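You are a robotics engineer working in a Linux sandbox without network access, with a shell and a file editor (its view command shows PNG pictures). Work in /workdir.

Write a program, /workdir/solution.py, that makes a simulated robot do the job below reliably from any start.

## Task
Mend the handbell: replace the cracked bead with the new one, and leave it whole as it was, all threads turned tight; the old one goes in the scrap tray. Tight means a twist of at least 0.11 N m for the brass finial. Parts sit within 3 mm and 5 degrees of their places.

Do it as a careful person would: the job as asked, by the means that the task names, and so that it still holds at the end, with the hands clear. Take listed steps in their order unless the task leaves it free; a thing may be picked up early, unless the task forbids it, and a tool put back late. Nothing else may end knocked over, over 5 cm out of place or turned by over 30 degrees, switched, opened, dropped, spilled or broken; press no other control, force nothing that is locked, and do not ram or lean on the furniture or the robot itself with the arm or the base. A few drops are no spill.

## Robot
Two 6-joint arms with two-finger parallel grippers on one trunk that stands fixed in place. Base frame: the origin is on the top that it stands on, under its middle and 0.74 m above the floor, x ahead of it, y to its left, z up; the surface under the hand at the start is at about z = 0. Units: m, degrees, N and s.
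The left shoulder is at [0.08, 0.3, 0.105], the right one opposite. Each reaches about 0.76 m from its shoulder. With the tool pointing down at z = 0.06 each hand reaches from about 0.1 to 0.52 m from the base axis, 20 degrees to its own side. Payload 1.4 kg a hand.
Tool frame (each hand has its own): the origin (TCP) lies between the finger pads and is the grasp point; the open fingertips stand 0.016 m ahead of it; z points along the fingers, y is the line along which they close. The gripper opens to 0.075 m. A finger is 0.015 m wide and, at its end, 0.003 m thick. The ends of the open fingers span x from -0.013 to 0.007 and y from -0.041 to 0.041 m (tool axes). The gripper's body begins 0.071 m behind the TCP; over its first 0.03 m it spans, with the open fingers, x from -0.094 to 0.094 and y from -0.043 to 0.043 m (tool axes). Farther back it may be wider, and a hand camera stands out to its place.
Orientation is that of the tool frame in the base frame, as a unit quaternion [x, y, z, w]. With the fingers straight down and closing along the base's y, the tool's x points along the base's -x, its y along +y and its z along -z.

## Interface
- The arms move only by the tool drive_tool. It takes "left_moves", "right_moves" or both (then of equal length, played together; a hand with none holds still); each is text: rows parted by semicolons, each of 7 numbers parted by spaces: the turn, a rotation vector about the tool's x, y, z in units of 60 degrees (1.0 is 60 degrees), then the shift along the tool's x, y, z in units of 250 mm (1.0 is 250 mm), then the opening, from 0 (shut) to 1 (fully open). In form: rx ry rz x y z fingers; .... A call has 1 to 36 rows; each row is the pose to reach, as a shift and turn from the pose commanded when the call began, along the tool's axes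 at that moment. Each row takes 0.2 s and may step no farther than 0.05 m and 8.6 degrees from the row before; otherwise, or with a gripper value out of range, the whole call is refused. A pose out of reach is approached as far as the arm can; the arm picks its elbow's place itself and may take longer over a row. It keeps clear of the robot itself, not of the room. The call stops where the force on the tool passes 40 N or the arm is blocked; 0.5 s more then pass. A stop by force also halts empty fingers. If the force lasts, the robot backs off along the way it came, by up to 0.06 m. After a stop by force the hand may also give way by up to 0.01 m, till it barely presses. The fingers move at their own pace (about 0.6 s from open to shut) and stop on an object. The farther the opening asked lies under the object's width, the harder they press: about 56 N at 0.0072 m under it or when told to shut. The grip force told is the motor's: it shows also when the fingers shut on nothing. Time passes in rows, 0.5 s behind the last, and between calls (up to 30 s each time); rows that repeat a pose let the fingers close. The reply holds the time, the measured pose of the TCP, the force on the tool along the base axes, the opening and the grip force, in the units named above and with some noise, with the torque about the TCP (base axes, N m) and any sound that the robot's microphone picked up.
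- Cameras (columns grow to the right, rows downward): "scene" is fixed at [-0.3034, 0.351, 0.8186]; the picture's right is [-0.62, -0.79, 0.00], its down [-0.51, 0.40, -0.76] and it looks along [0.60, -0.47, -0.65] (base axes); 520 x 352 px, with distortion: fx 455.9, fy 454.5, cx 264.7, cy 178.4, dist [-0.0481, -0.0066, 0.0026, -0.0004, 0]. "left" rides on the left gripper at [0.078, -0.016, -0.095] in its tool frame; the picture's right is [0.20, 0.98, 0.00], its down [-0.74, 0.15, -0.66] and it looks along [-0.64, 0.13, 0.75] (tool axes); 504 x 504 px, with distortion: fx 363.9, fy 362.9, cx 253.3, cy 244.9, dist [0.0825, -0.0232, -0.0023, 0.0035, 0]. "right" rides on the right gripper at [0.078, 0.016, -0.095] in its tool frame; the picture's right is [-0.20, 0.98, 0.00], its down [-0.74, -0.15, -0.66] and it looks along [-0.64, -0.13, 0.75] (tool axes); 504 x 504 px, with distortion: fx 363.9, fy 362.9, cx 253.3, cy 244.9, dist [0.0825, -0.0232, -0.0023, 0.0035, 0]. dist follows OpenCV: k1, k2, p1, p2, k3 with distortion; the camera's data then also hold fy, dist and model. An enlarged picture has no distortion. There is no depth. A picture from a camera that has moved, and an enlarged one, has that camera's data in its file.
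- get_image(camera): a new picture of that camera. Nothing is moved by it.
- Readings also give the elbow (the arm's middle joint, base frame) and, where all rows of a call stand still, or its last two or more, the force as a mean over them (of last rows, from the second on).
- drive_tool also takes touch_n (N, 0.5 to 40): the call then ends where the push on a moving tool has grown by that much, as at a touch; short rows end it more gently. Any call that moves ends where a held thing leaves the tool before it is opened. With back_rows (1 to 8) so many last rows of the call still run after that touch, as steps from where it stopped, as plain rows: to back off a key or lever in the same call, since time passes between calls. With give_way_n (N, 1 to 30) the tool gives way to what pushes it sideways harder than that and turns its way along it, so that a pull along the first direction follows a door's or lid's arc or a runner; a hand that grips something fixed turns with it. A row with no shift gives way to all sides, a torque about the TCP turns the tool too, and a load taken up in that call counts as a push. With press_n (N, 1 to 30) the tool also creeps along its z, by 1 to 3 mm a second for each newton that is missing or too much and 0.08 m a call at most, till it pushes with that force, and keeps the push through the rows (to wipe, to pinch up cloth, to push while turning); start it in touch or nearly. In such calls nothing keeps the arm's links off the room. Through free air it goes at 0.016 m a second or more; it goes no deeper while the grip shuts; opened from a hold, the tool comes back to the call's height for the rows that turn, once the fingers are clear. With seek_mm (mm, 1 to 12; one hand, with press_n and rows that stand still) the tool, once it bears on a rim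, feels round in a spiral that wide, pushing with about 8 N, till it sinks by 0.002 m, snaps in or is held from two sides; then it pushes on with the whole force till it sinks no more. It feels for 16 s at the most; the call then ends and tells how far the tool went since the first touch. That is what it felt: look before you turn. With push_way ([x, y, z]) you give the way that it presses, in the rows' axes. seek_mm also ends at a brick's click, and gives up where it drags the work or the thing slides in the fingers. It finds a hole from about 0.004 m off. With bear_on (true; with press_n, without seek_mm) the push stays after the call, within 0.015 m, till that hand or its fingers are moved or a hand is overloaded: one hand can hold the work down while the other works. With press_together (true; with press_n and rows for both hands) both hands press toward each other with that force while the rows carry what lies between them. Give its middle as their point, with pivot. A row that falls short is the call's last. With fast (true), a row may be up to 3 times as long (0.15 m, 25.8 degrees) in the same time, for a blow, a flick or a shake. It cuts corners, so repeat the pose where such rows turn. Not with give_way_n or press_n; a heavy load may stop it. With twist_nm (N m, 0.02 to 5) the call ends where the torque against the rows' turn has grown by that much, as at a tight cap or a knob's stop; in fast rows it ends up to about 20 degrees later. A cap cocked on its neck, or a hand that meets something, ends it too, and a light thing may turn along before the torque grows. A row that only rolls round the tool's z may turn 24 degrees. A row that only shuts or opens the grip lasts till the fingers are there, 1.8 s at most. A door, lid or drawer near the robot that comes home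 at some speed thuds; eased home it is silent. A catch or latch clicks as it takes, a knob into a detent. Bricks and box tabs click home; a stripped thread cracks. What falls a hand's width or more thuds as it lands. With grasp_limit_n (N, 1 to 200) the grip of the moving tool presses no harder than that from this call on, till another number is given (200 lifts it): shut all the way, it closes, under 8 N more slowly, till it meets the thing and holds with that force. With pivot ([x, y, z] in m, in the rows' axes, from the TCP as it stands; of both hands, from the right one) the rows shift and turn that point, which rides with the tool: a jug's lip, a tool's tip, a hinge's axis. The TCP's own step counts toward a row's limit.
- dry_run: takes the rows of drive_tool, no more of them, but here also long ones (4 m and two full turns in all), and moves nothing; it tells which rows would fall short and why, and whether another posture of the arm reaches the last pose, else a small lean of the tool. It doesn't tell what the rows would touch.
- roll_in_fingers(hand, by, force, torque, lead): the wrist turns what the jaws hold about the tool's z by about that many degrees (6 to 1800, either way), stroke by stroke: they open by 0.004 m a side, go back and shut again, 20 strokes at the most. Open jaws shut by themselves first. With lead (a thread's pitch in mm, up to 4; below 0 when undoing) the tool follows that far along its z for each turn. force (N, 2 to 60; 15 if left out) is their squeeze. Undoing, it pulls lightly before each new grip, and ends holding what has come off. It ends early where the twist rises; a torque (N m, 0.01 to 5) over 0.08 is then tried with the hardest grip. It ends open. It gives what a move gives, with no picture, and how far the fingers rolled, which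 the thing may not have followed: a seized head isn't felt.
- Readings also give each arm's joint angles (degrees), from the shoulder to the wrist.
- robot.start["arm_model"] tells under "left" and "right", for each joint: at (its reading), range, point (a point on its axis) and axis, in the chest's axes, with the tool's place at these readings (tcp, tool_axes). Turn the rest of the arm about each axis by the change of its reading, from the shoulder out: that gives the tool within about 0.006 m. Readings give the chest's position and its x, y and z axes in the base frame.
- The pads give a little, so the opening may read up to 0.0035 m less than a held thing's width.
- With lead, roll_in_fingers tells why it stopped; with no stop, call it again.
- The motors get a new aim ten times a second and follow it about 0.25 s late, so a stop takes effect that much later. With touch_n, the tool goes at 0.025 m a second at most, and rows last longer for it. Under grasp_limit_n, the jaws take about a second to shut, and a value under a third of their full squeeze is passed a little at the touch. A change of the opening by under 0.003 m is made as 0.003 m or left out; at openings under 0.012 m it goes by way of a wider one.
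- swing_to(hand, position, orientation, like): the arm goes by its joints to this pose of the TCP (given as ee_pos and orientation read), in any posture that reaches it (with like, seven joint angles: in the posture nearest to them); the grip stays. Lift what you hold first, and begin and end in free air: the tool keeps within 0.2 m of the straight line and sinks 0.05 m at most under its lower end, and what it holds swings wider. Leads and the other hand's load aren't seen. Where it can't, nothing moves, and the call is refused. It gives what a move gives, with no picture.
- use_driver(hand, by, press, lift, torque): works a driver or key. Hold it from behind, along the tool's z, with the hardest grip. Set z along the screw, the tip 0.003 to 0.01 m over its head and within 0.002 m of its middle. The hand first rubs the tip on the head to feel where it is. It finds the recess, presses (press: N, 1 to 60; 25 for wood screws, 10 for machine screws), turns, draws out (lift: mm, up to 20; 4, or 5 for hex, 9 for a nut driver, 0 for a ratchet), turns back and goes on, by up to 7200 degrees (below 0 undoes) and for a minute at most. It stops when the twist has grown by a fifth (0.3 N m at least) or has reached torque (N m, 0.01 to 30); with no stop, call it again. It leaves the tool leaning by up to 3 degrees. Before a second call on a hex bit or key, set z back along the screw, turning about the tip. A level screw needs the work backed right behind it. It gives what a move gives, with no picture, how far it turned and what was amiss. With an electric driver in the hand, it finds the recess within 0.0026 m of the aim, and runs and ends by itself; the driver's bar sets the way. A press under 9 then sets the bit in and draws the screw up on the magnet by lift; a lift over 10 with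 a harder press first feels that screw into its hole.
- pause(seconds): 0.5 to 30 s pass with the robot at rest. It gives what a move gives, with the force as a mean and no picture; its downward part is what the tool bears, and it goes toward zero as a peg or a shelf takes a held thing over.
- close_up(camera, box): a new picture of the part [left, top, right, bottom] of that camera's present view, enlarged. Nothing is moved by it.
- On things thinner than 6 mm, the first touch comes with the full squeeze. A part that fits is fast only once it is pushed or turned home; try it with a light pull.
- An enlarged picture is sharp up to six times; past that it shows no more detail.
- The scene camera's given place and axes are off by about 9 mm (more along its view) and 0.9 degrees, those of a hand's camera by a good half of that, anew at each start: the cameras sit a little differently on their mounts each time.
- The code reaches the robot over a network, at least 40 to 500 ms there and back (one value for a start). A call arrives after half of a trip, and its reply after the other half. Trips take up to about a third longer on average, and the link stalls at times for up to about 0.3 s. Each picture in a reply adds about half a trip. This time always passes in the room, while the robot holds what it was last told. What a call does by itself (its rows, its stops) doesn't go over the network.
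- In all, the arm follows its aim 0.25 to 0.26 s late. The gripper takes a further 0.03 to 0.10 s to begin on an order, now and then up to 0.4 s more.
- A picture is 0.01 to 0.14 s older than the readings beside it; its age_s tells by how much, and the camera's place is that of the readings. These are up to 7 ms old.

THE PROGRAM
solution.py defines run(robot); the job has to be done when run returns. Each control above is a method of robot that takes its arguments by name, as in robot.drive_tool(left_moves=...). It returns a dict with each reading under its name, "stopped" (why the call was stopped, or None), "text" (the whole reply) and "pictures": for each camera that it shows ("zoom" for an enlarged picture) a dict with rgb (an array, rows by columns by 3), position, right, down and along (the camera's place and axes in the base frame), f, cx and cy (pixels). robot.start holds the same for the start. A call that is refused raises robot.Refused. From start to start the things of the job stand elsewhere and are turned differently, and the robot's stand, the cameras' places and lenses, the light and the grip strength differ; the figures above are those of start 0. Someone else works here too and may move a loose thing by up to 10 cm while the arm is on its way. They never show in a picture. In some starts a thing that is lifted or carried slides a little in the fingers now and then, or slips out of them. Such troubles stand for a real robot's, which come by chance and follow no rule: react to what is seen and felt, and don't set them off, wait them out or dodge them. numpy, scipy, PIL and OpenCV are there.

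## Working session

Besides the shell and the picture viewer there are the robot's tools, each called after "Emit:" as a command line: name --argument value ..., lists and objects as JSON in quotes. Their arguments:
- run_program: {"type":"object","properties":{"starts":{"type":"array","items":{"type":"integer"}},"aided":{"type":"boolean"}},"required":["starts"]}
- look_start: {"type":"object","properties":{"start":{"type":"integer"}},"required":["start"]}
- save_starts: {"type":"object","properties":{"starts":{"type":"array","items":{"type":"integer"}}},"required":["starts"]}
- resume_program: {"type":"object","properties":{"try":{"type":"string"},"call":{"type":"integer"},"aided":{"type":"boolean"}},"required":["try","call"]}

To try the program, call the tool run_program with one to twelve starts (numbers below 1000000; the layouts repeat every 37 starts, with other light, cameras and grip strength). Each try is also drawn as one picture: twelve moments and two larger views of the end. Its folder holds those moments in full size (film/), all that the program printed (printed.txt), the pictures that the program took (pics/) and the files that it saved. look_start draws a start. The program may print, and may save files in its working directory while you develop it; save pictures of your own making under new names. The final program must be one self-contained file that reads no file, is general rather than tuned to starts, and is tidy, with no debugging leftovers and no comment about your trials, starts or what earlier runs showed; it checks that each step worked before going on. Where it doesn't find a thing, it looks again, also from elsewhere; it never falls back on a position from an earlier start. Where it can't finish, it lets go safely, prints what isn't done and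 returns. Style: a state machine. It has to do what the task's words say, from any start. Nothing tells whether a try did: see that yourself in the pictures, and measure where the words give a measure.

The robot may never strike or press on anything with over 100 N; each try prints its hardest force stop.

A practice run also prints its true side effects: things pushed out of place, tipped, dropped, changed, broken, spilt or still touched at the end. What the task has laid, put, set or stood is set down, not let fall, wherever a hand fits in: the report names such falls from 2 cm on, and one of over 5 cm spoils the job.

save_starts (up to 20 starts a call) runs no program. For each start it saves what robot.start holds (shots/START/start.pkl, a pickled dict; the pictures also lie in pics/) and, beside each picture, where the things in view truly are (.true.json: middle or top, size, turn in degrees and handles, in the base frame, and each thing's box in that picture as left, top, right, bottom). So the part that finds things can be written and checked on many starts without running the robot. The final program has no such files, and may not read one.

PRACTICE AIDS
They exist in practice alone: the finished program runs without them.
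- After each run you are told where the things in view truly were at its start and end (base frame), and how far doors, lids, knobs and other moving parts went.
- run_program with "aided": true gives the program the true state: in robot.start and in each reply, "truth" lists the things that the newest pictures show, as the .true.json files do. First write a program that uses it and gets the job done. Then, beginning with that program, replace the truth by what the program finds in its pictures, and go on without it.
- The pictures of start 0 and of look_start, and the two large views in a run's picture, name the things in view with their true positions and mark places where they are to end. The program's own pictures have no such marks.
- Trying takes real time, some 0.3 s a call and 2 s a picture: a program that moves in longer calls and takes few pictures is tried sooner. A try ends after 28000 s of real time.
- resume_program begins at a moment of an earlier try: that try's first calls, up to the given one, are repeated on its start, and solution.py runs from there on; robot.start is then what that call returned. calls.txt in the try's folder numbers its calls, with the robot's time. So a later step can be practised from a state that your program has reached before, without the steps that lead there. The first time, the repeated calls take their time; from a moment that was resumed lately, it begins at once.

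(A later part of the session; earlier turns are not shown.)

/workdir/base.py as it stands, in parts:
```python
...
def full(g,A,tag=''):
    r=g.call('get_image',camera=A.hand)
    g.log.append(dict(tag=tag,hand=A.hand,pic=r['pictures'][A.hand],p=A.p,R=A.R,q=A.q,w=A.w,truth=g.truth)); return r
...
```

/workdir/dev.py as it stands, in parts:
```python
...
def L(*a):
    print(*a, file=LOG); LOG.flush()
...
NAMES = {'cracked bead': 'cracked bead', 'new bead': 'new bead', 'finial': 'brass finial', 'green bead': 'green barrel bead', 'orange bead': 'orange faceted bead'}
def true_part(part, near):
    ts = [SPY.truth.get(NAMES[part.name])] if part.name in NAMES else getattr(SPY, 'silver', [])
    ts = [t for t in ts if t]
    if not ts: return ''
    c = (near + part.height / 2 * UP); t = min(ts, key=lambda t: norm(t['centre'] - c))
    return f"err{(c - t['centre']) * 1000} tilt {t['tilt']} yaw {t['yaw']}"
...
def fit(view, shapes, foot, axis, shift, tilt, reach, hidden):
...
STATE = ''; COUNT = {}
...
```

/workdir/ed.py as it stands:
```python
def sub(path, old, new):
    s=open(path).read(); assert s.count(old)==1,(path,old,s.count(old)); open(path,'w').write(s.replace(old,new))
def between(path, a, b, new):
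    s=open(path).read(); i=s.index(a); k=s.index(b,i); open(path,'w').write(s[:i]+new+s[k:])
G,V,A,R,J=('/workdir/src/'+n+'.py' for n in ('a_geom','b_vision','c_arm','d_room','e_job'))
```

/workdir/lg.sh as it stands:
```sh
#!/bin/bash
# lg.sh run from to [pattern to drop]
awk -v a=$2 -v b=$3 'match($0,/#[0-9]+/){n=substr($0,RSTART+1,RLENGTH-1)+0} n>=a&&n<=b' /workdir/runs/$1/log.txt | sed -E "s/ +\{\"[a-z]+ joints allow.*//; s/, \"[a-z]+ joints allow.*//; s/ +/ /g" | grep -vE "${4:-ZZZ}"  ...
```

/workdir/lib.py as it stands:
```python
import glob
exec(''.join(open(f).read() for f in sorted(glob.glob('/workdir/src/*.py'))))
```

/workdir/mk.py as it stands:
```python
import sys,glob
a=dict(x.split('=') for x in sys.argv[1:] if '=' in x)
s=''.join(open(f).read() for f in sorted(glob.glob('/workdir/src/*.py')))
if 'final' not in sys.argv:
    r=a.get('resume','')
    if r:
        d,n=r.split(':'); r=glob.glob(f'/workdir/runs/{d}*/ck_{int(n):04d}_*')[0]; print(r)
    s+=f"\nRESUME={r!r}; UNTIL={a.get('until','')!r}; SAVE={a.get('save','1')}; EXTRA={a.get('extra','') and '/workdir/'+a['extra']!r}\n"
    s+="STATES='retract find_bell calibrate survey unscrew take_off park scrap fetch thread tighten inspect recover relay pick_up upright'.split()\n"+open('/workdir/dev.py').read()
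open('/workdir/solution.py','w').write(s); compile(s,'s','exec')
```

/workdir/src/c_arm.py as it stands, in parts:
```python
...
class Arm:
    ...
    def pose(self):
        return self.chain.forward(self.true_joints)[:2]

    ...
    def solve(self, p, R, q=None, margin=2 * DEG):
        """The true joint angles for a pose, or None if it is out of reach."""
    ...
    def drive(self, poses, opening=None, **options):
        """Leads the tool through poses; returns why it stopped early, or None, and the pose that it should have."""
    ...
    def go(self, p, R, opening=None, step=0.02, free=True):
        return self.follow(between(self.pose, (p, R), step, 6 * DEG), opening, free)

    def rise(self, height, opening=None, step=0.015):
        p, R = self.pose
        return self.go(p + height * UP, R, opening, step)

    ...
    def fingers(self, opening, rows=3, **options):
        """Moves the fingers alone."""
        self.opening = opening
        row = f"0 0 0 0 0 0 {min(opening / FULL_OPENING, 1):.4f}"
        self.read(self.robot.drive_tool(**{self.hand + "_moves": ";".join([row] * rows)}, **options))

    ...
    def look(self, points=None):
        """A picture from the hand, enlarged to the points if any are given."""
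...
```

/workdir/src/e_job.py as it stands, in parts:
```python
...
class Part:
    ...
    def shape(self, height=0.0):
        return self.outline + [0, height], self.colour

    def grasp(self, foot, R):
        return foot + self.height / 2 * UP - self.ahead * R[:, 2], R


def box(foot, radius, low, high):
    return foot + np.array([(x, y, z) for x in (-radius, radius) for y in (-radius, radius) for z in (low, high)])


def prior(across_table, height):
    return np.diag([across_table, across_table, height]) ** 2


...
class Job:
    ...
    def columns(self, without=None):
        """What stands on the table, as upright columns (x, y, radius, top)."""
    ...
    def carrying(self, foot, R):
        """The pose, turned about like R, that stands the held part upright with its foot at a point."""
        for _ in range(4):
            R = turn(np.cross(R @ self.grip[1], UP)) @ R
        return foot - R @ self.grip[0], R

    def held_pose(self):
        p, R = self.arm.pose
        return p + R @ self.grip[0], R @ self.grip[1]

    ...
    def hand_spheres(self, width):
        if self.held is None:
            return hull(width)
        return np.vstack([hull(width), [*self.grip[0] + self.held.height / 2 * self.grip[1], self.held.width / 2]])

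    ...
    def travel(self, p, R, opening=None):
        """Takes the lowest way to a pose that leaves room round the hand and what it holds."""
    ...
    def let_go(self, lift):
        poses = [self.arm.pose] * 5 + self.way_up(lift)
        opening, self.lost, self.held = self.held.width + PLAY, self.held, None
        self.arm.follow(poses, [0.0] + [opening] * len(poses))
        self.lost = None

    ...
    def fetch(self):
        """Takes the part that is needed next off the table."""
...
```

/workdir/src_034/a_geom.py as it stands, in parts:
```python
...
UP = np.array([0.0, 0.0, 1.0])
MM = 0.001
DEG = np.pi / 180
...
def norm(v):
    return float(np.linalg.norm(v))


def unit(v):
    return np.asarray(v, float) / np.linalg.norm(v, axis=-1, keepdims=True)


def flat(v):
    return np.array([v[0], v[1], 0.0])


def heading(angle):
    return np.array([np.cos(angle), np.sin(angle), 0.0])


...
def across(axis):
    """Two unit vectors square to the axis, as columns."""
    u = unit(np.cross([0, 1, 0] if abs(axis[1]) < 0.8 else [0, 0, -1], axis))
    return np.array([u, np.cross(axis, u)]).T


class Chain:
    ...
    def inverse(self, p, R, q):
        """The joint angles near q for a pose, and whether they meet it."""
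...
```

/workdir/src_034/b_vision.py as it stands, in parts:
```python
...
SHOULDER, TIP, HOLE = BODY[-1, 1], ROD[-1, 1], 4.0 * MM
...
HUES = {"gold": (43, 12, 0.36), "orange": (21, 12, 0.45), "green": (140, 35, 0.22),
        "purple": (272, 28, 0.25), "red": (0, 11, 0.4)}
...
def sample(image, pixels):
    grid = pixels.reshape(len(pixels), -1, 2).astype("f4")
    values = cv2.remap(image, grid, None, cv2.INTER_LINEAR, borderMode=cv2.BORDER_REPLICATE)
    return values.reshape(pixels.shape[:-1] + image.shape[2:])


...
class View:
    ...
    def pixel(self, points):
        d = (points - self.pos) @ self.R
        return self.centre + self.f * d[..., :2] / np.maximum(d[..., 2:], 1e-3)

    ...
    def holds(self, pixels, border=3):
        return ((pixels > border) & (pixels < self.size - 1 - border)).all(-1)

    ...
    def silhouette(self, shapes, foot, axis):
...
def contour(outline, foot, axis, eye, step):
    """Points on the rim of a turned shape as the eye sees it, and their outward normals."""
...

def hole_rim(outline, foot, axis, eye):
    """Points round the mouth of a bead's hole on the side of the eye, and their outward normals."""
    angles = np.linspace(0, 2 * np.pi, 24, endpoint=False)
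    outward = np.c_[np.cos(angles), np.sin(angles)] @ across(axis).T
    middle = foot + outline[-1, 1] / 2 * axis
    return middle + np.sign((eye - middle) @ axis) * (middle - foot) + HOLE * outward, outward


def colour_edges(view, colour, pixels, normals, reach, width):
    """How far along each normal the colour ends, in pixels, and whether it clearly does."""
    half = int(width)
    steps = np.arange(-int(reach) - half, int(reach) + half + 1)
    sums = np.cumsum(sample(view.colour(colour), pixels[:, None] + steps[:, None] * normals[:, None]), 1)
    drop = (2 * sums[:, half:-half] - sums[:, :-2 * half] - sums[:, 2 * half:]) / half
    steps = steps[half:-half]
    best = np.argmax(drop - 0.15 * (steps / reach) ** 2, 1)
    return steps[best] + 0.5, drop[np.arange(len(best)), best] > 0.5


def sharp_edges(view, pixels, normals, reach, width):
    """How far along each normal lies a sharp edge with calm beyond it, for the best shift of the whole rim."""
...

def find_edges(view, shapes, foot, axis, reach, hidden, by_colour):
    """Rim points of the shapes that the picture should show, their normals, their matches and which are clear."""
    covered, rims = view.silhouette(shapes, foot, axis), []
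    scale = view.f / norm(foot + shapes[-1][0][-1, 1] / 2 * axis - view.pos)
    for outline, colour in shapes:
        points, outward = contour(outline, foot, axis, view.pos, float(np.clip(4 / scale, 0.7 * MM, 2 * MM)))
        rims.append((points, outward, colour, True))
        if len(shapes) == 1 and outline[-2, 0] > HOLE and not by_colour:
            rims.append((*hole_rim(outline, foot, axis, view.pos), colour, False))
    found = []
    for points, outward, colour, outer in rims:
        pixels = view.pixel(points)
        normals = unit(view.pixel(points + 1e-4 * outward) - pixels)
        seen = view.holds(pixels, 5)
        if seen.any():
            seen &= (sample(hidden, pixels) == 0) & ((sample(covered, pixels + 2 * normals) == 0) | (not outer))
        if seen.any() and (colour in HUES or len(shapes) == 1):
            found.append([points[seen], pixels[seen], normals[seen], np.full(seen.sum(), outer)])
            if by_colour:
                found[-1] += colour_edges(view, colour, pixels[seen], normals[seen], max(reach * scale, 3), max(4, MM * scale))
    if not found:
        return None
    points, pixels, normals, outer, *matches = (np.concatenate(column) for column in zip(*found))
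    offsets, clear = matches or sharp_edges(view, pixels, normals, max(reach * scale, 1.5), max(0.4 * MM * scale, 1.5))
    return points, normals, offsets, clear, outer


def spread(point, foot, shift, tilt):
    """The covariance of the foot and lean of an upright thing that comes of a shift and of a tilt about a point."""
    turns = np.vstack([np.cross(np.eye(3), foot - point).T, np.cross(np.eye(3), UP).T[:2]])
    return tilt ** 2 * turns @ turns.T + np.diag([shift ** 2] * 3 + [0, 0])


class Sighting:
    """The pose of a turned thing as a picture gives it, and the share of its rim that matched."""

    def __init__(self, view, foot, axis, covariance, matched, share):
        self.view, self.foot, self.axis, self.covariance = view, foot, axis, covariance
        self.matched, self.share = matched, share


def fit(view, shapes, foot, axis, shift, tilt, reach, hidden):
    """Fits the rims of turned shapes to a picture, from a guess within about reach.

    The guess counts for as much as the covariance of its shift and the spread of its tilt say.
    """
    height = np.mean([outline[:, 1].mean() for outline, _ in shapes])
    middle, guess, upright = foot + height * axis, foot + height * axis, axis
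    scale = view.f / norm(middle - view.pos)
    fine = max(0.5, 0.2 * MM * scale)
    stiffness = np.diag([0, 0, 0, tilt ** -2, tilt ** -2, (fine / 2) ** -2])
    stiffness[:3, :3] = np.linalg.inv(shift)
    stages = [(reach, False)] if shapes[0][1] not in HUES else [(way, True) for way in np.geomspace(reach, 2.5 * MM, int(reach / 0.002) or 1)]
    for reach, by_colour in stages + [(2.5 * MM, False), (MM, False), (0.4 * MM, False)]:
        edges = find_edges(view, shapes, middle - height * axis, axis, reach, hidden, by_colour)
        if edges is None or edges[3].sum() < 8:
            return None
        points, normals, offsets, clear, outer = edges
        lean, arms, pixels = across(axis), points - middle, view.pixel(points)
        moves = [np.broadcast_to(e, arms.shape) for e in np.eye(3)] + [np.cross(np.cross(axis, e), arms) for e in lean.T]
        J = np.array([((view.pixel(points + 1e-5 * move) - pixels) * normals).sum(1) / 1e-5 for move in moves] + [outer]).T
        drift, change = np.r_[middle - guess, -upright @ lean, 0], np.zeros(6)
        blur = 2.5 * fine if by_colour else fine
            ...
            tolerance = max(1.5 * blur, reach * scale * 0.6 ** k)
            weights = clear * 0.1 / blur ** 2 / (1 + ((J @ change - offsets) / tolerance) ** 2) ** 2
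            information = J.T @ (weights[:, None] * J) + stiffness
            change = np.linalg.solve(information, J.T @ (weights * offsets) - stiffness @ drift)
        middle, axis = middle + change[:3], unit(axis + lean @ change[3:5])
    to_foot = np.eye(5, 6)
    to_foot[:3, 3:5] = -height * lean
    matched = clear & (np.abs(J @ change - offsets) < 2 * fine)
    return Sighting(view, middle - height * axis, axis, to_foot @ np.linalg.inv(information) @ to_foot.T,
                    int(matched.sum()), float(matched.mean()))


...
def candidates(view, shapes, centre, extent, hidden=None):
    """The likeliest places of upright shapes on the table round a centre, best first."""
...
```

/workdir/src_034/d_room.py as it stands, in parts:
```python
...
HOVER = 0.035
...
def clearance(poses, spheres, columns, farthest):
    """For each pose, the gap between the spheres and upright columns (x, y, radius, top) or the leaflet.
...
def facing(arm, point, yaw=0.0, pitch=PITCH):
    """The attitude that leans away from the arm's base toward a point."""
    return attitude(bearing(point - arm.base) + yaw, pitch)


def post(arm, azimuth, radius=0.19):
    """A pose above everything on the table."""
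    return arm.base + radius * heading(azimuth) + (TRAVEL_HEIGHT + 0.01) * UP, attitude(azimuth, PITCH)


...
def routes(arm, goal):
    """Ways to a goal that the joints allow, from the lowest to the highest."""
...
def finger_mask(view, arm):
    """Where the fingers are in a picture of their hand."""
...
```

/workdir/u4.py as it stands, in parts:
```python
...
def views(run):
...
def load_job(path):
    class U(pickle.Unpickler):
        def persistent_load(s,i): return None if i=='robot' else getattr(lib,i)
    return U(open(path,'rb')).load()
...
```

View /workdir/runs/039_start31/film.png

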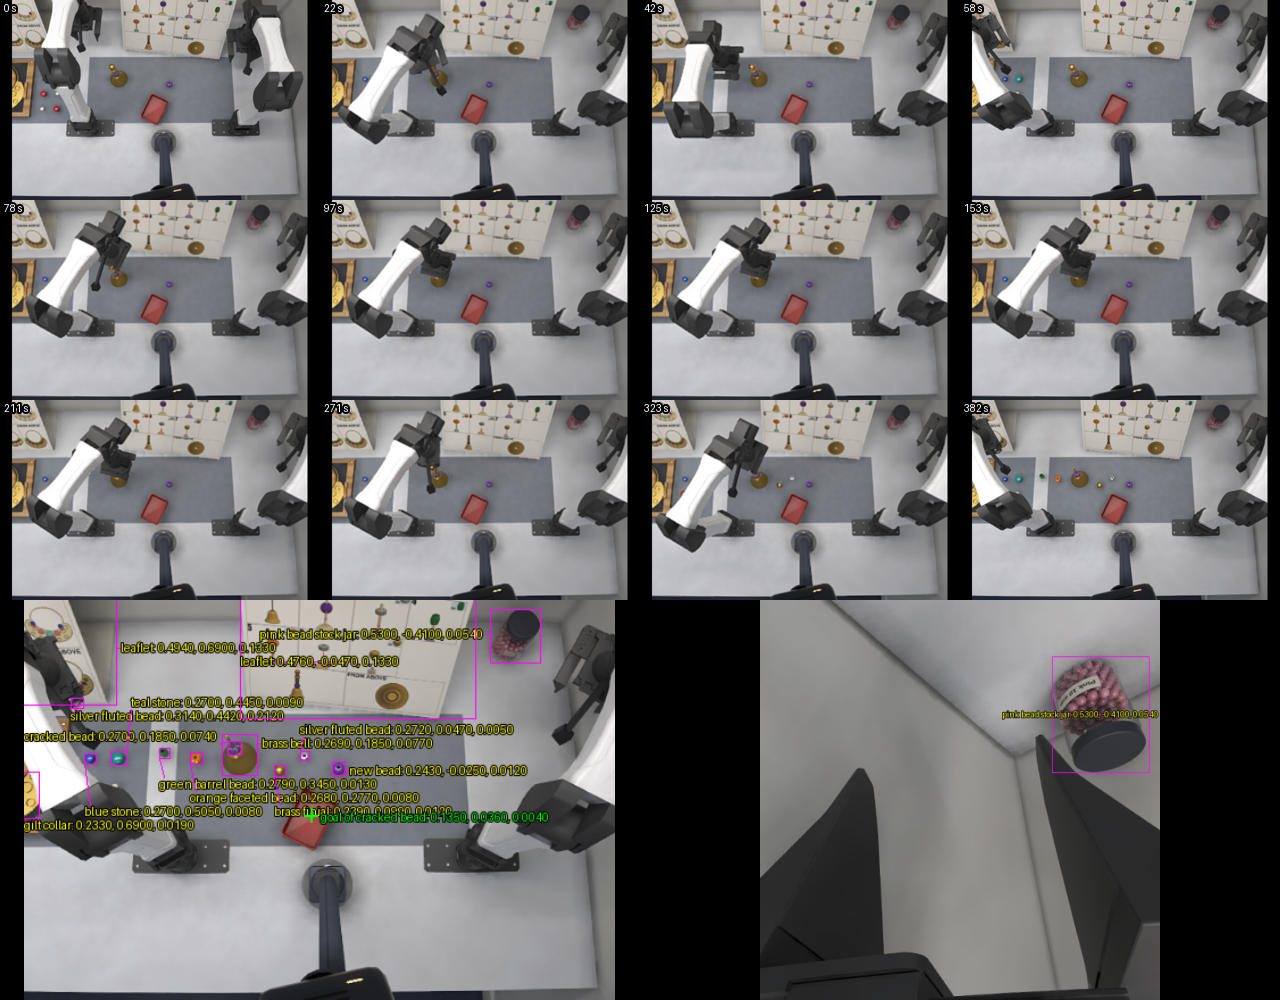

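```bash
cd /workdir && cat > u14.py <<'E'
from u4 import *
j=load_job('runs/039_start0/ck_0065_survey.pkl'); a=j.arm
np.set_printoptions(precision=1,suppress=True,linewidth=200)
print(a.chain.limits/DEG, a.true_joints/DEG, j.bell, j.tray)
for r in (0.12,0.14,0.15,0.16,0.17,0.19):
    p=post(a,0.63,r); q,m=a.chain.inverse(*p,a.true_joints); print(r,q/DEG,m,a.solve(*p) is not None,len(list(routes(a,p))))
    for poses in routes(a,p):
        g=clearance([a.pose]+poses,j.hand_spheres(a.width),j.columns(),max(p[0][0],a.pose[0][0])); print('   ',g.min()*1000,g[0]*1000,g[-1]*1000); break
E
python u14.py; cat lay.py | head -30
```

```text
[[-148.  173.]
 [ -88.  118.]
 [   2.  175.]
 [ -88.   88.]
 [   2.  178.]
 [-118.  118.]] [-30.1  -0.6  81.8  78.7  89.6  -0.2] [ 0.2 -0.1  0. ] [0.4 0.1 0. ]
0.12 [ 36.1 -34.3 103.6  90.7  90.   -0. ] True False 0
0.14 [ 36.1 -30.7 102.4  88.3  90.   -0. ] True False 0
0.15 [ 36.1 -28.8 101.7  87.1  90.   -0. ] True False 0
0.16 [ 36.1 -27.  100.9  86.1  90.   -0. ] True False 8
    69.38449680574236 69.38449680574236 109.28342596098875
0.17 [ 36.1 -25.1 100.   85.1  90.   -0. ] True False 8
    69.38449680574236 69.38449680574236 100.47139298290817
0.19 [ 36.1 -21.2  97.9  83.3  90.   -0. ] True True 8
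    69.38449680574236 69.38449680574236 83.59319223502919
import json,glob,numpy as np
def layout(s):
    T={}
    for c in ('scene','left','right'):
        d=json.load(open(f'/workdir/shots/{s}/pics/000_{c}.true.json'))
        for t in (d['things'] if isinstance(d,dict) else d):
            if t['name']=='leaflet' and t['centre'][1]>0.5: continue
            T.setdefault(t['name'],t)
    return T
if __name__=='__main__':
  for s in range(37):
    T=layout(s); g=lambda n:np.array(T[n].get('centre',T[n].get('top'))[:2]) if n in T else np.full(2,np.nan)
    b=g('brass bell') if 'brass bell' in T else g('brass finial'); n=g('new bead'); t=g('scrap tray') if 'scrap tray' in T else g('scrap'); l=g('leaflet'); y=np.radians(T.get('leaflet',{'yaw':0})['yaw']); nn=np.array([-np.sin(y),np.cos(y)])
    R=np.array([0.06,-0.3]); L=R*[1,-1]; d=lambda a,b:np.linalg.norm(a-b); az=lambda a:np.degrees(np.arctan2(*(a-R)[::-1]))
    print('%2d bell %5.2f %5.2f R %.2f az %3.0f L %.2f | bead %5.2f %5.2f R %.2f az %3.0f L %.2f tobell %.3f | tray %5.2f %5.2f R %.2f L %.2f tobell %.2f | foot: bell %.2f bead %.2f tray %.2f'%(s,*b,d(b,R),az(b),d(b,L),*n,d(n,R),az(n),d(n,L),d(n,b),*t,d(t,R),d(t,L),d(t,b),*[(l-x)@nn-0.096 for x in (b,n,t)]))
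```

```bash
cd /workdir && grep "^==" runs/039_start10/log.txt | sed -n 16,20p && cat > x7.py <<'E'
j=JOB; arm=j.arm; parts=list(j.wanted)
def snap(part,foot,sh):
    view=arm.look(box(foot,0.02,-0.004,part.height+0.004)); fit(view,[part.shape()],foot,UP,sh,1.5*DEG,4*MM,finger_mask(view,arm))
    L('   truth',part.name,true_part(part,foot))
for part in [parts[i] for i in (0,1,2,3,5)]:
    try:
        j.wanted=[part]+[p for p in parts if p is not part]
        j.fetch(); spot=part.last_seen; R=arm.pose[1]; out=-unit(flat(R[:,0])); STATE='rolled'
        arm.fingers(0.0,grasp_limit_n=25)
        for k in range(5):
            arm.go(*j.carrying(spot+(0.007 if k else 0.001)*UP,R),step=0.008,free=False)
            p,R1=arm.pose
            arm.drive([(p,R1)]*5+[(p+out*d,R1) for d in np.linspace(0,0.0075,5)]+[(p+out*0.0075,R1)],press_n=10,push_way=(-UP@arm.aim[1]).tolist())
            arm.aim,arm.aim_known=arm.reading,False
            spot=flat(j.held_pose()[0])
            arm.rise(0.035); snap(part,j.held_pose()[0],prior(0.7*MM,1.5*MM))
            t=SPY.truth.get(NAMES.get(part.name)) or min(SPY.silver,key=lambda t:norm(np.array(t['centre'])-j.held_pose()[0]))
            if k>=2 and 60<t['tilt']<135: break
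        arm.go(*j.carrying(spot+0.005*UP,R),step=0.008,free=False); j.let_go(HOVER); STATE='lying'
        part.place=spot
        for yaw in (0,45,-45):
            j.travel(*part.grasp(spot+0.045*UP,facing(arm,spot,yaw*DEG))); snap(part,spot,prior(0.03,0.002))
    except Trouble as t:
        L('!!',t); j.held=None; arm.fingers(0.04); arm.rise(0.04)
E
python mk.py resume=039_start10:$(grep "^==.*fetch" runs/039_start10/log.txt | head -1 | sed -E 's/== #([0-9]+).*/\1/') extra=x7.py
```

```text
== #263 scrap t=403 held=cracked bead stack=0
== #274 fetch t=414 held=None stack=0
== #285 thread t=427 held=new bead stack=0
== #298 fetch t=444 held=None stack=1
== #313 thread t=458 held=lower silver bead stack=1
/workdir/runs/039_start10/ck_0274_fetch.pkl
```

Emit:
resume_program --try "039_start10" --call 274 --aided true

```text
start 10: the program ran to its end; ended at 672 s after 202 calls; force stops 0; side effects: none; picture: runs/040_start10/film.png
truly, at the start (base frame, m): brass bell middle [0.291, -0.102, 0.077], turned -83.0 degrees; new bead middle [0.288, -0.153, 0.012], turned -68.0 degrees; silver fluted bead middle [0.291, -0.102, 0.091], turned -83.0 degrees; green barrel bead middle [0.291, -0.102, 0.108], turned -83.0 degrees; orange faceted bead middle [0.291, -0.102, 0.128], turned -83.0 degrees; silver fluted bead middle [0.291, -0.102, 0.141], turned -83.0 degrees; brass finial middle [0.291, -0.102, 0.158], turned -83.0 degrees; cracked bead middle [0.291, -0.102, 0.074], turned -83.0 degrees; scrap top [0.37, 0.052, 0.004], turned 131.0 degrees; teal stone middle [0.42, 0.445, 0.009], turned -90.0 degrees; white stone middle [0.355, 0.445, 0.007], turned -90.0 degrees; red stone middle [0.29, 0.445, 0.009], turned -90.0 degrees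; blue stone middle [0.42, 0.505, 0.008], turned -90.0 degrees; red stone middle [0.355, 0.505, 0.009], turned -90.0 degrees; white stone middle [0.29, 0.505, 0.007], turned -90.0 degrees; scrap tray middle [0.37, 0.052, 0.012], turned 131.0 degrees
truly, at the end (base frame, m): brass bell middle [0.332, -0.047, 0.077], turned -88.0 degrees; new bead middle [0.284, -0.137, 0.014], turned -42.0 degrees; green barrel bead middle [0.154, -0.038, 0.011], turned -25.0 degrees; orange faceted bead middle [0.19, -0.025, 0.008], turned -57.0 degrees; silver fluted bead middle [0.251, -0.024, 0.005], turned -67.0 degrees; brass finial middle [0.209, -0.061, 0.012], turned -26.0 degrees; cracked bead middle [0.373, 0.053, 0.016], turned -75.0 degrees; scrap tray middle [0.37, 0.052, 0.012], turned 131.0 degrees; red stone middle [0.29, 0.445, 0.009], turned -90.0 degrees; white stone middle [0.355, 0.445, 0.007], turned -90.0 degrees; white stone middle [0.29, 0.505, 0.007], turned -90.0 degrees; red stone middle [0.355, 0.505, 0.009], turned -90.0 degrees; teal stone middle [0.42, 0.445, 0.009], turned -90.0 degrees; blue stone middle [0.42, 0.505, 0.008], turned -90.0 degrees; gilt collar middle [0.383, 0.69, 0.019], turned -90.0 degrees; leaflet middle [0.6, 0.043, 0.133], turned -100.0 degrees
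#474 fetch: the right arm was stopped (stopped in row 4 (right hand): the held thing left the tool; th
calls 476 t 672 cpu 8 last fetch
```

```bash
cd /workdir && W=150 ./lg.sh 040_start10 274 330 "dry| part | fit" | head -60; grep "truth\|!!" runs/040_start10/log.txt | cut -c1-200;  W=400 ./lg.sh 040_start10 470 480
```

```text
== #274 fetch t=414 held=None stack=0
 #277 drive r 25 p[ 283.4 -153.7 61. ] w41.1 F[0.1 0.7 2.6] Tz-0.07 
 #279 drive r 6 p[ 285.3 -153.4 29.5] w41.1 F[-0.2 0.4 2. ] Tz-0.06 
 #281 drive r 2 p[ 286.1 -152. 28.5] w41.1 F[-1. -0.6 2.8] Tz-0.05 
 #283 drive r 2 p[ 286.7 -152.1 27.4] w41.1 F[3.5 1.1 1.4] Tz0.02 
 #285 drive r 2 p[ 286.5 -152.1 27.2] w41.1 F[ 1.6 0.3 -0.6] Tz0.00 
 #286 drive r 3 {'grasp_limit_n': 25} p[ 286.6 -152.1 27.2] w26.0 F[0.2 0.8 0.7] Tz0.00 
 #287 drive r 4 p[ 287.3 -150.3 64.7] w26.0 F[ 0.1 -1.4 -3.4] Tz0.05 
 held new bead [ 6.7 -0. 20.4] [-29. 0. -49.4] err[-14.4 2.3 0.7] tilt 1 yaw -67.0
 #289 drive r 3 {'grasp_limit_n': 25} p[ 287.1 -149.7 64.9] w26.0 F[-1. -2.5 -2. ] Tz0.05 
 #290 drive r 6 p[ 285.5 -152.6 28.9] w26.0 F[-0.3 0.1 2.8] Tz-0.07 
 #291 drive r 11 {'press_n': 10} p[ 289.3 -143.5 24.3] w26.0 F[-4.4 -7.3 9.8] Tz0.12 
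 #292 drive r 4 p[ 289.8 -144.5 56. ] w26.0 F[ 1. -0.9 -4.3] Tz0.10 
 truth new bead err[-13.7 3. -2.1] tilt 1 yaw -67.0
 #294 drive r 4 p[ 287. -143. 33.5] w26.0 F[ 0. -1.2 2.4] Tz0.08 
 #295 drive r 11 {'press_n': 10} p[ 290. -132.6 22.4] w26.0 F[-1.6 -7.9 21.1] Tz0.13 
 #296 drive r 4 p[ 290.7 -132.9 51.3] w26.0 F[ 1.5 -0.6 -3.5] Tz0.05 
 truth new bead err[-14.5 2.9 -2. ] tilt 1 yaw -67.0
 #298 drive r 4 p[ 288.8 -132.9 34.7] w26.0 F[-0.2 0.1 3.1] Tz-0.01 
 #299 drive r 11 {'press_n': 10} p[ 291.3 -124. 22.3] w26.0 F[-3.6 -8. 21.3] Tz0.03 
 #300 drive r 4 p[ 291.4 -124.4 53.1] w26.0 F[ 0.5 -1.6 -3.8] Tz0.03 
 truth new bead err[-13.7 3.9 -2.3] tilt 1 yaw -68.0
 #302 drive r 4 p[ 290.2 -125.6 33.5] w26.0 F[0.8 0.6 1.1] Tz-0.11 
 #303 drive r 11 {'press_n': 10} p[ 289.9 -121.5 21.5] w26.0 F[-4.5 -8.1 23.2] Tz-0.04 
 #304 drive r 4 p[ 293.1 -119.5 50.7] w26.0 F[ 0.3 -0.6 -4.1] Tz0.02 
 truth new bead err[-13.9 3.7 -2.7] tilt 1 yaw -68.0
 #306 drive r 4 p[ 288.4 -120.8 36.9] w26.0 F[ 0. -0.6 3.4] Tz-0.03 
 #307 drive r 11 {'press_n': 10} p[ 287.1 -114.6 23.3] w26.0 F[-4. -6.4 24.3] Tz0.15 
 #308 drive r 4 p[ 291.7 -112.4 53.9] w26.0 F[ 1.6 0.4 -4.1] Tz0.01 
 truth new bead err[-13.6 3.4 -2. ] tilt 1 yaw -68.0
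 #310 drive r 4 p[ 286.4 -115.7 33.7] w26.0 F[-1. 0.5 2.9] Tz-0.08 
 #312 drive r 9 p[ 285.5 -114.6 70.4] w41.0 F[ 0.8 0.7 -3.7] Tz-0.10 
 #314 drive r 12 p[ 283.6 -112. 73.6] w41.0 F[0.9 0.1 2. ] Tz0.05 
 truth new bead err[-7.4 18.1 -2. ] tilt 66 yaw -42.0
 #317 drive r 10 p[ 287.4 -112.2 71.8] w41.0 F[-4.8 -2.9 -2.2] Tz-0.06 
 truth new bead err[-7.4 18.1 -2. ] tilt 66 yaw -42.0
 #320 drive r 17 p[ 284.5 -105.9 70.6] w41.0 F[-2.6 -2.5 -0.8] Tz0.04 
 truth new bead err[-7.4 18.1 -2. ] tilt 66 yaw -42.0
== #321 fetch t=477 held=None stack=0
 #323 drive r 3 p[ 284.3 -106.4 70.5] w34.0 F[-3. -4. -2.2] Tz0.06 
 #325 drive r 7 p[ 284.4 -229.7 56.2] w34.0 F[4.1 1.3 1.2] Tz-0.10 
 #327 drive r 6 p[ 285.6 -229. 24.9] w34.0 F[-1.6 1.9 3.1] Tz-0.09 
 #329 drive r 2 p[ 285.8 -228.9 24.9] w34.0 F[-1.5 1.4 2.9] Tz-0.05 
   truth new bead err[-13.7   3.   -2.1] tilt 1 yaw -67.0
   truth new bead err[-14.5   2.9  -2. ] tilt 1 yaw -67.0
   truth new bead err[-13.7   3.9  -2.3] tilt 1 yaw -68.0
   truth new bead err[-13.9   3.7  -2.7] tilt 1 yaw -68.0
   truth new bead err[-13.6   3.4  -2. ] tilt 1 yaw -68.0
   truth new bead err[-7.4 18.1 -2. ] tilt 66 yaw -42.0
   truth new bead err[-7.4 18.1 -2. ] tilt 66 yaw -42.0
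   truth new bead err[-7.4 18.1 -2. ] tilt 66 yaw -42.0
   truth lower silver bead err[-13.2  -0.2  -0.5] tilt 2 yaw -108.0
   truth lower silver bead err[-12.4  -1.4   0. ] tilt 1 yaw -108.0
   truth lower silver bead err[-12.7  -0.1  -0.2] tilt 1 yaw -108.0
   truth lower silver bead err[-12.4  -1.4   0.7] tilt 1 yaw -108.0
   truth lower silver bead err[-13.3  -0.3   0.3] tilt 1 yaw -107.0
   truth lower silver bead err[-13.7  -2.    0. ] tilt 0 yaw -108.0
   truth lower silver bead err[-13.7  -2.    0. ] tilt 0 yaw -108.0
   truth lower silver bead err[-13.7  -2.    0. ] tilt 0 yaw -108.0
   truth green bead err[-14.7   3.1   1.4] tilt 1 yaw -49.0
   truth green bead err[-15.    3.    1.2] tilt 1 yaw -49.0
   truth green bead err[-14.6   3.5   0.9] tilt 1 yaw -50.0
   truth green bead err[-14.9   3.5   0.9] tilt 1 yaw -49.0
   truth green bead err[-14.6   2.9   0.7] tilt 1 yaw -49.0
   truth green bead err[-27.6 -24.2   1.5] tilt 96 yaw -25.0
   truth green bead err[-27.6 -24.2   1.5] tilt 96 yaw -25.0
   truth green bead err[-27.6 -24.2   1.5] tilt 96 yaw -25.0
   truth orange bead err[-13.7   2.3   1.2] tilt 1 yaw -58.0
   truth orange bead err[-15.6   3.6   2.1] tilt 1 yaw -58.0
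   truth orange bead err[-15.5   3.    1.9] tilt 2 yaw -58.0
   truth orange bead err[-14.8   2.7   2. ] tilt 2 yaw -57.0
   truth orange bead err[-15.2   2.6   1.5] tilt 2 yaw -58.0
   truth orange bead err[-12.7   7.3  -0.5] tilt 0 yaw -57.0
   truth orange bead err[-12.7   7.3  -0.5] tilt 0 yaw -57.0
   truth orange bead err[-12.7   7.3  -0.5] tilt 0 yaw -57.0
!! trouble the right arm was stopped (stopped in row 4 (right hand): the held thing left the tool; the commanded pose is now the measured one)
!! the right arm was stopped (stopped in row 4 (right hand): the held thing left the tool; the commanded pose is now the measured one)
 #470 drive r 2 p[197.1 -52.5 21.1] w38.6 F[ 1.4 -2. 2.5] Tz-0.04 
 #471 fit goldx1 d[-0.2 0.3 0.6] axis[0. 0.] n147 share 0.99
 part finial [192.2 -62.8 0.6] err[-14.8 4.2 0.6] tilt 0 yaw -22.0
 #472 drive r 2 p[197.2 -51.4 21.8] w38.6 F[-1. -2.8 -0.6] Tz-0.05 
 #473 drive r 3 {'grasp_limit_n': 200} p[197.5 -51.2 21.8] w23.0 F[0.4 1.6 2.3] Tz-0.06 
 #474 drive r 4 p[196.5 -51.2 56.3] w0.0 F[0.3 0.5 0.1] Tz0.02 stopped in row 4 (right hand): the held thing left the tool; the commanded pose is now the measured one {'stopped in row 4 (right hand)': 'the held thing left the tool; the commanded pose is now the measured one'}
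!! trouble the right arm was stopped (stopped in row 4 (right hand): the held thing left the tool; the commanded pose is now the measured one)
!! the right arm was stopped (stopped in row 4 (right hand): the held thing left the tool; the commanded pose is now the measured one)
 #475 drive r 3 p[196.9 -51.3 56.2] w39.9 F[-2.5 -4. -0.8] Tz-0.02 
 #476 drive r 4 p[196.3 -49. 97.3] w39.9 F[-0.4 -1.2 -3.4] Tz0.06 
```

View /workdir/runs/040_start10/film.png

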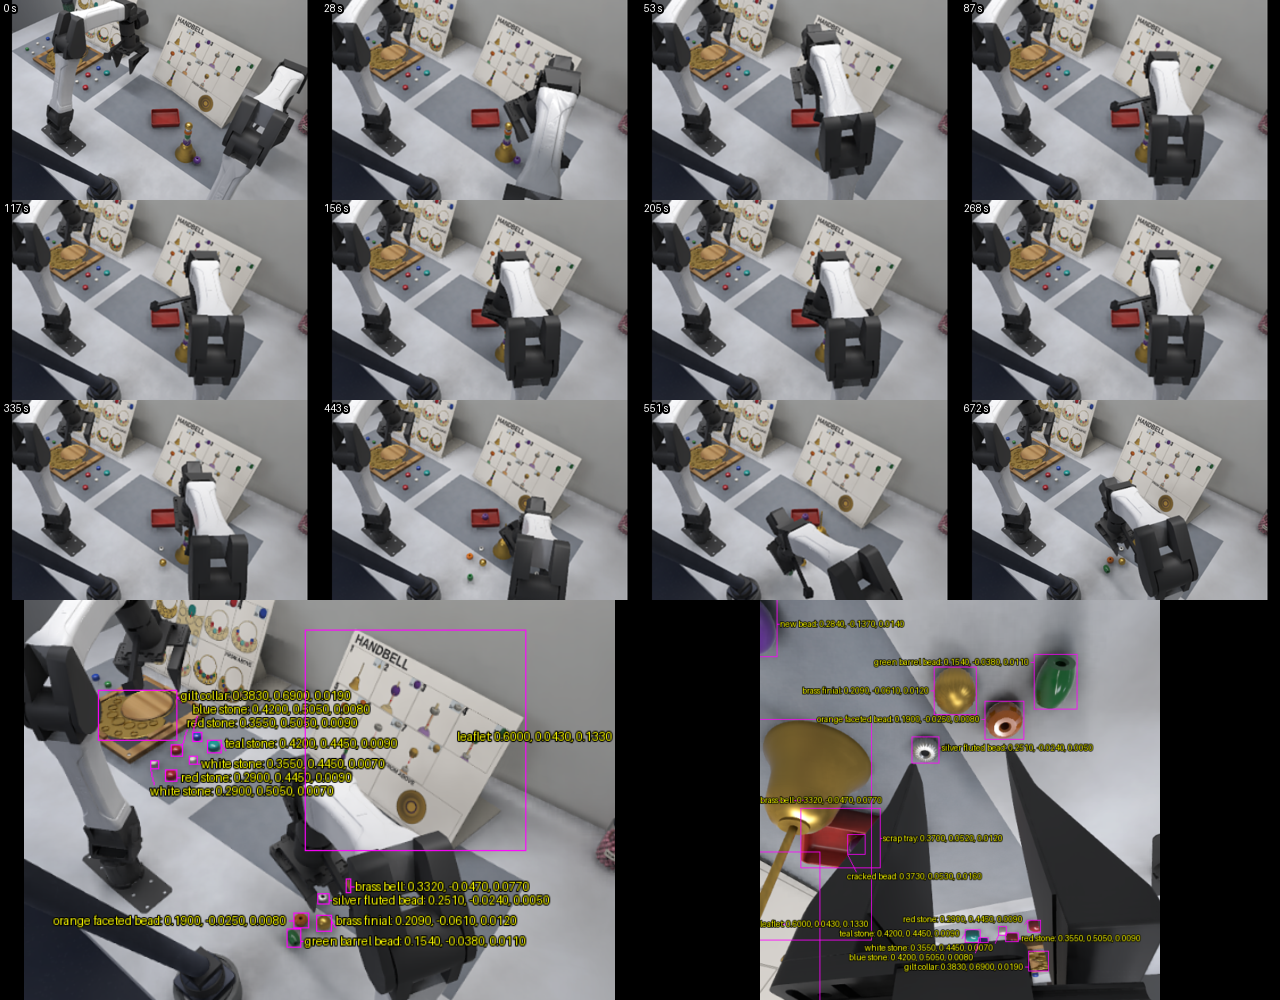

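```bash
cd /workdir && cat > p1.py <<'E'
from ed import *
between(V,'def find_edges(','def spread(','''def find_edges(view, shapes, foot, axis, reach, hidden, by_colour):
    """Rim points of the shapes that the picture should show, their normals, their matches and which are clear."""
    covered, rims = view.silhouette(shapes, foot, axis), []
    scale = view.f / norm(foot + shapes[-1][0][-1, 1] / 2 * axis - view.pos)
    for outline, colour in shapes:
        points, outward = contour(outline, foot, axis, view.pos, float(np.clip(4 / scale, 0.7 * MM, 2 * MM)))
        rims.append((points, outward, colour, True))
        if len(shapes) == 1 and not by_colour:
            rims.append((*hole_rim(outline, foot, axis, view.pos), colour, False))
    found = []
    for points, outward, colour, outer in rims:
        pixels = view.pixel(points)
        normals = unit(view.pixel(points + 1e-4 * outward) - pixels)
        seen = view.holds(pixels, 5)
        if seen.any():
            seen &= (sample(hidden, pixels) == 0) & ((sample(covered, pixels + 2 * normals) == 0) | (not outer))
        if seen.any() and (colour in HUES or len(shapes) == 1):
            found.append([points[seen], pixels[seen], normals[seen], np.full(seen.sum(), outer)])
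            if by_colour:
                found[-1] += colour_edges(view, colour, pixels[seen], normals[seen], max(reach * scale, 3), max(4, MM * scale))
    if not found:
        return None
    points, pixels, normals, outer, *matches = (np.concatenate(column) for column in zip(*found))
    offsets, clear = matches or sharp_edges(view, pixels, normals, max(reach * scale, 1.5), max(0.4 * MM * scale, 1.5))
    return points, normals, offsets, clear, outer


''')
between(V,'def hole_rim(','def colour_edges(','''def hole_rim(outline, foot, axis, eye):
    """Points round the mouth of a part's hole, if one faces the eye, and their outward normals."""
    end = -2 if (eye - foot) @ axis > outline[-1, 1] else 1
    mouth = foot + outline[end, 1] * axis
    shown = outline[end, 0] > HOLE and unit(eye - mouth) @ unit(mouth - foot - outline[-1, 1] / 2 * axis) > 0.1
    angles = np.linspace(0, 2 * np.pi, 24 * shown, endpoint=False)
    outward = np.c_[np.cos(angles), np.sin(angles)] @ across(axis).T
    return mouth + HOLE * outward, outward


''')
sub(V,'''and the share of its rim that matched."""

    def __init__(self, view, foot, axis, covariance, matched, share):
        self.view, self.foot, self.axis, self.covariance = view, foot, axis, covariance
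        self.matched, self.share = matched, share
''','''and the shares of its rims and of its hole's that matched."""

    def __init__(self, view, foot, axis, covariance, matched, outer):
        self.view, self.foot, self.axis, self.covariance = view, foot, axis, covariance
        self.matched, self.share = matched.sum(), matched.mean()
        self.hole = self.share if outer.all() else matched[~outer].mean()
''')
sub(V,'''to_foot.T,
                    int(matched.sum()), float(matched.mean()))
''','''to_foot.T, matched, outer)


def fit_anyhow(view, shape, middle, shift, hidden):
    """Fits a part that may be turned any way, from a guess of its middle."""
    outline, scale = shape[0], view.f / norm(middle - view.pos)
    down, right = np.gradient(cv2.GaussianBlur(view.rgb, (0, 0), 0.2 * MM * scale), axis=(0, 1))
    edges, near = [], np.ones((2 * int(0.3 * MM * scale) + 1,) * 2, "u1")
    for way in np.arange(8) * np.pi / 8:
        step = np.linalg.norm(right * np.cos(way) + down * np.sin(way), axis=2) * MM * scale / (40 + view.grey)
        edges.append(np.where(hidden, 0, cv2.dilate((step / (step + 0.5)).astype("f4"), near)))
    edges, steps, guesses = np.array(edges), np.arange(-5, 5.1, 0.5) * MM * scale, []
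    shifts = np.dstack(np.meshgrid(steps, steps)).reshape(-1, 2)

    def strength(pixels, normals):
        x, y = np.clip(pixels + shifts[:, None], 0, view.size - 1).round().astype(int).transpose(2, 0, 1)
        return edges[np.round(np.arctan2(*normals.T[::-1]) * 8 / np.pi).astype(int) % 8, y, x]

    for k, z in enumerate(np.linspace(1, 0 if np.allclose(outline[:, 0], outline[::-1, 0]) else -1, 700)):
        axis = np.sqrt(1 - z * z) * heading(k * 137.5 * DEG) + z * UP
        foot = middle - outline[-1, 1] / 2 * axis
        rim, hole = contour(outline, foot, axis, view.pos, 1.5 * MM), hole_rim(outline, foot, axis, view.pos)
        points, outward = (np.vstack(pair) for pair in zip(rim, hole))
        pixels, count = view.pixel(points), len(rim[0])
        normals = unit(view.pixel(points + 1e-4 * outward) - pixels)
        contrast = strength(pixels, normals) - strength(pixels + 1.2 * MM * scale * normals, normals)
        scores = contrast[:, :count].mean(1) + contrast[:, count:].sum(1) / 60
        guesses.append((scores.max(), foot + view.R[:, :2] @ shifts[scores.argmax()] / scale, axis))
    guesses.sort(key=lambda guess: -guess[0])
    sightings = [fit(view, [shape], foot, axis, shift, 10 * DEG, MM, hidden) for _, foot, axis in guesses[:5]]
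    return max(filter(None, sightings), key=lambda sighting: sighting.share, default=None)
''')
between(V,'    stiffness = np.diag([0, 0, 0, tilt','    stiffness[:3, :3]','''    stiffness = np.diag([0, 0, 0, tilt ** -2, tilt ** -2, (fine / 2 if len(shapes) > 1 else 2 * fine) ** -2])
''')
between(V,'    stages = [(reach','        edges = find_edges','''    stages = [(way, True) for way in np.geomspace(reach, 2.5 * MM, int(reach / 0.002))] if shapes[0][1] in HUES else [(reach, False)]
    for reach, by_colour in stages + [(min(reach, 2.5 * MM), False), (MM, False), (0.4 * MM, False)]:
''')
E
cp -r src src_040; python p1.py; cat > u15.py <<'E'
from u4 import *
import time
def draw(v,shapes,s,col,im):
    o=shapes[0][0]
    for u in v.pixel(np.vstack([contour(o,s.foot,s.axis,v.pos,0.001)[0],hole_rim(o,s.foot,s.axis,v.pos)[0]])):
        if v.holds(u): cv2.circle(im,(int(round(u[0])),int(round(u[1]))),2,col,-1)
ims=[]
for a in sys.argv[1:]:
    run,ns=a.split(':'); ns=[int(n) for n in ns.split(',')]; seen=set()
    for f in views('runs/'+run):
        if f['n'] not in ns or len(f['shapes'])>1 or f['n'] in seen: continue
        seen.add(f['n']); v=f['view']; o=f['shapes'][0][0]; foot,axis,shift,tilt,reach=f['args']
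        s0=fit(v,f['shapes'],foot,axis,shift,tilt,reach,f['hidden'])
        if (s0 is None or s0.share<0.4) and shift[0,0]>1e-5:
            c=candidates(v,f['shapes'],foot,0.04); s0=c and fit(v,f['shapes'],c[0],UP,shift,tilt,6*MM,f['hidden']) or s0
        mid=(s0.foot+s0.axis*o[-1,1]/2) if s0 else foot+axis*o[-1,1]/2
        t=time.time(); s=fit_anyhow(v,f['shapes'][0],mid,shift,f['hidden']); t=time.time()-t
        im=np.clip(v.rgb[...,::-1],0,255).astype('u1').copy()
        if s: draw(v,f['shapes'],s,(0,255,0),im)
        u=v.pixel(mid).astype(int); h=int(0.02*v.f/norm(mid-v.pos)); im=cv2.getRectSubPix(im,(2*h,2*h),tuple(map(float,u))); im=cv2.resize(im,(240,240),interpolation=cv2.INTER_AREA)
        txt=f"{f['n']} "+(f"{s0.share:.2f}/{s0.hole:.2f}" if s0 else '-')+' > '+(f"{s.share:.2f} t{np.degrees(np.arccos(s.axis[2])):.0f}" if s else '-')
        cv2.putText(im,txt,(2,14),0,0.48,(0,255,255),1); ims.append(im); print(txt,'%.1fs'%t,end=' | ')
while len(ims)%5: ims.append(ims[0]*0)
cv2.imwrite('v/m.png',np.vstack([np.hstack(ims[i:i+5]) for i in range(0,len(ims),5)]))
E
grep -B1 "truth" runs/040_start10/log.txt | grep -o "#[0-9]* fit" | tr -d '#fit' | tr '\n' ' '; grep -B1 "tilt [1-9][0-9]" runs/039_start27/log.txt | grep -o "#[0-9]* fit" | tr -d '#fit' | tr '\n' ' '
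```

```text
293  297  301  305  309  315  318  321  341  345  349  353  357  363  366  369  386  390  394  398  402  408  411  414  433  437  441  445  449  455  458  461  372  445  501  539  547  556  565  579  
```

```bash
cd /workdir && grep -B1 "tilt [1-9][0-9]" runs/039_start27/log.txt | cut -c1-130 | head -8; python u15.py 040_start10:293,315,318,321,341,363,386,408,411,414,433,455,471 039_start27:445,501,539,547,556,565,579,585,530
```

```text
  #372 fit purplex1  d[-0.3 -0.   0. ] axis[6.2 8.8] n137 share 0.96
   held cracked bead [ 4.8  0.2 20.8] [-29.5   0.1 -49.1] err[ 3.1 -4.4 -3.9] tilt 10 yaw -92.0
--
  #445 fit silverx1  d[-0.1 -0.  -0.5] axis[-0.   0.1] n51 share 0.52
   held lower silver bead [ 2.1  0.6 18.9] [-20.5   0.2 -53.5] err[-0.5 -4.8  1.4] tilt 49 yaw -90.0
--
  #501 fit orangex1  d[-0.4 -0.1 -0.9] axis[0.1 0.3] n62 share 0.49
   held orange bead [ 2.3  0.7 18.4] [-21.5   0.8 -53.1] err[ 1.2 -3.7  0.8] tilt 35 yaw -95.0
293 0.97/0.92 > 0.96 t2 2.1s | 315 0.85/0.21 > 0.82 t65 2.1s | 318 0.68/0.25 > 0.82 t63 2.3s | 321 0.63/0.08 > 0.79 t87 2.2s | 341 1.00/1.00 > 1.00 t2 1.6s | 363 0.95/0.96 > 0.97 t2 1.9s | 386 1.00/1.00 > 1.00 t1 2.2s | 408 0.67/0.33 > 1.00 t82 2.0s | 411 0.38/0.17 > 1.00 t83 1.9s | 414 0.38/0.21 > 0.96 t84 2.0s | 433 0.99/1.00 > 1.00 t0 1.8s | 455 0.77/0.42 > 0.94 t1 1.7s | 471 0.93/0.93 > 0.97 t1 1.9s | 445 0.55/0.83 > 0.93 t49 1.7s | 501 0.52/0.62 > 1.00 t35 1.9s | 530 0.94/1.00 > 0.96 t1 1.9s | 539 0.86/0.79 > 0.93 t79 1.6s | 547 0.56/0.33 > 0.96 t59 1.5s | 556 0.58/0.50 > 0.98 t11 1.5s | 565 0.63/0.42 > 0.97 t87 1.5s | 579 0.58/0.29 > 0.97 t75 1.7s | 585 0.43/0.54 > 0.87 t73 1.8s | 
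```

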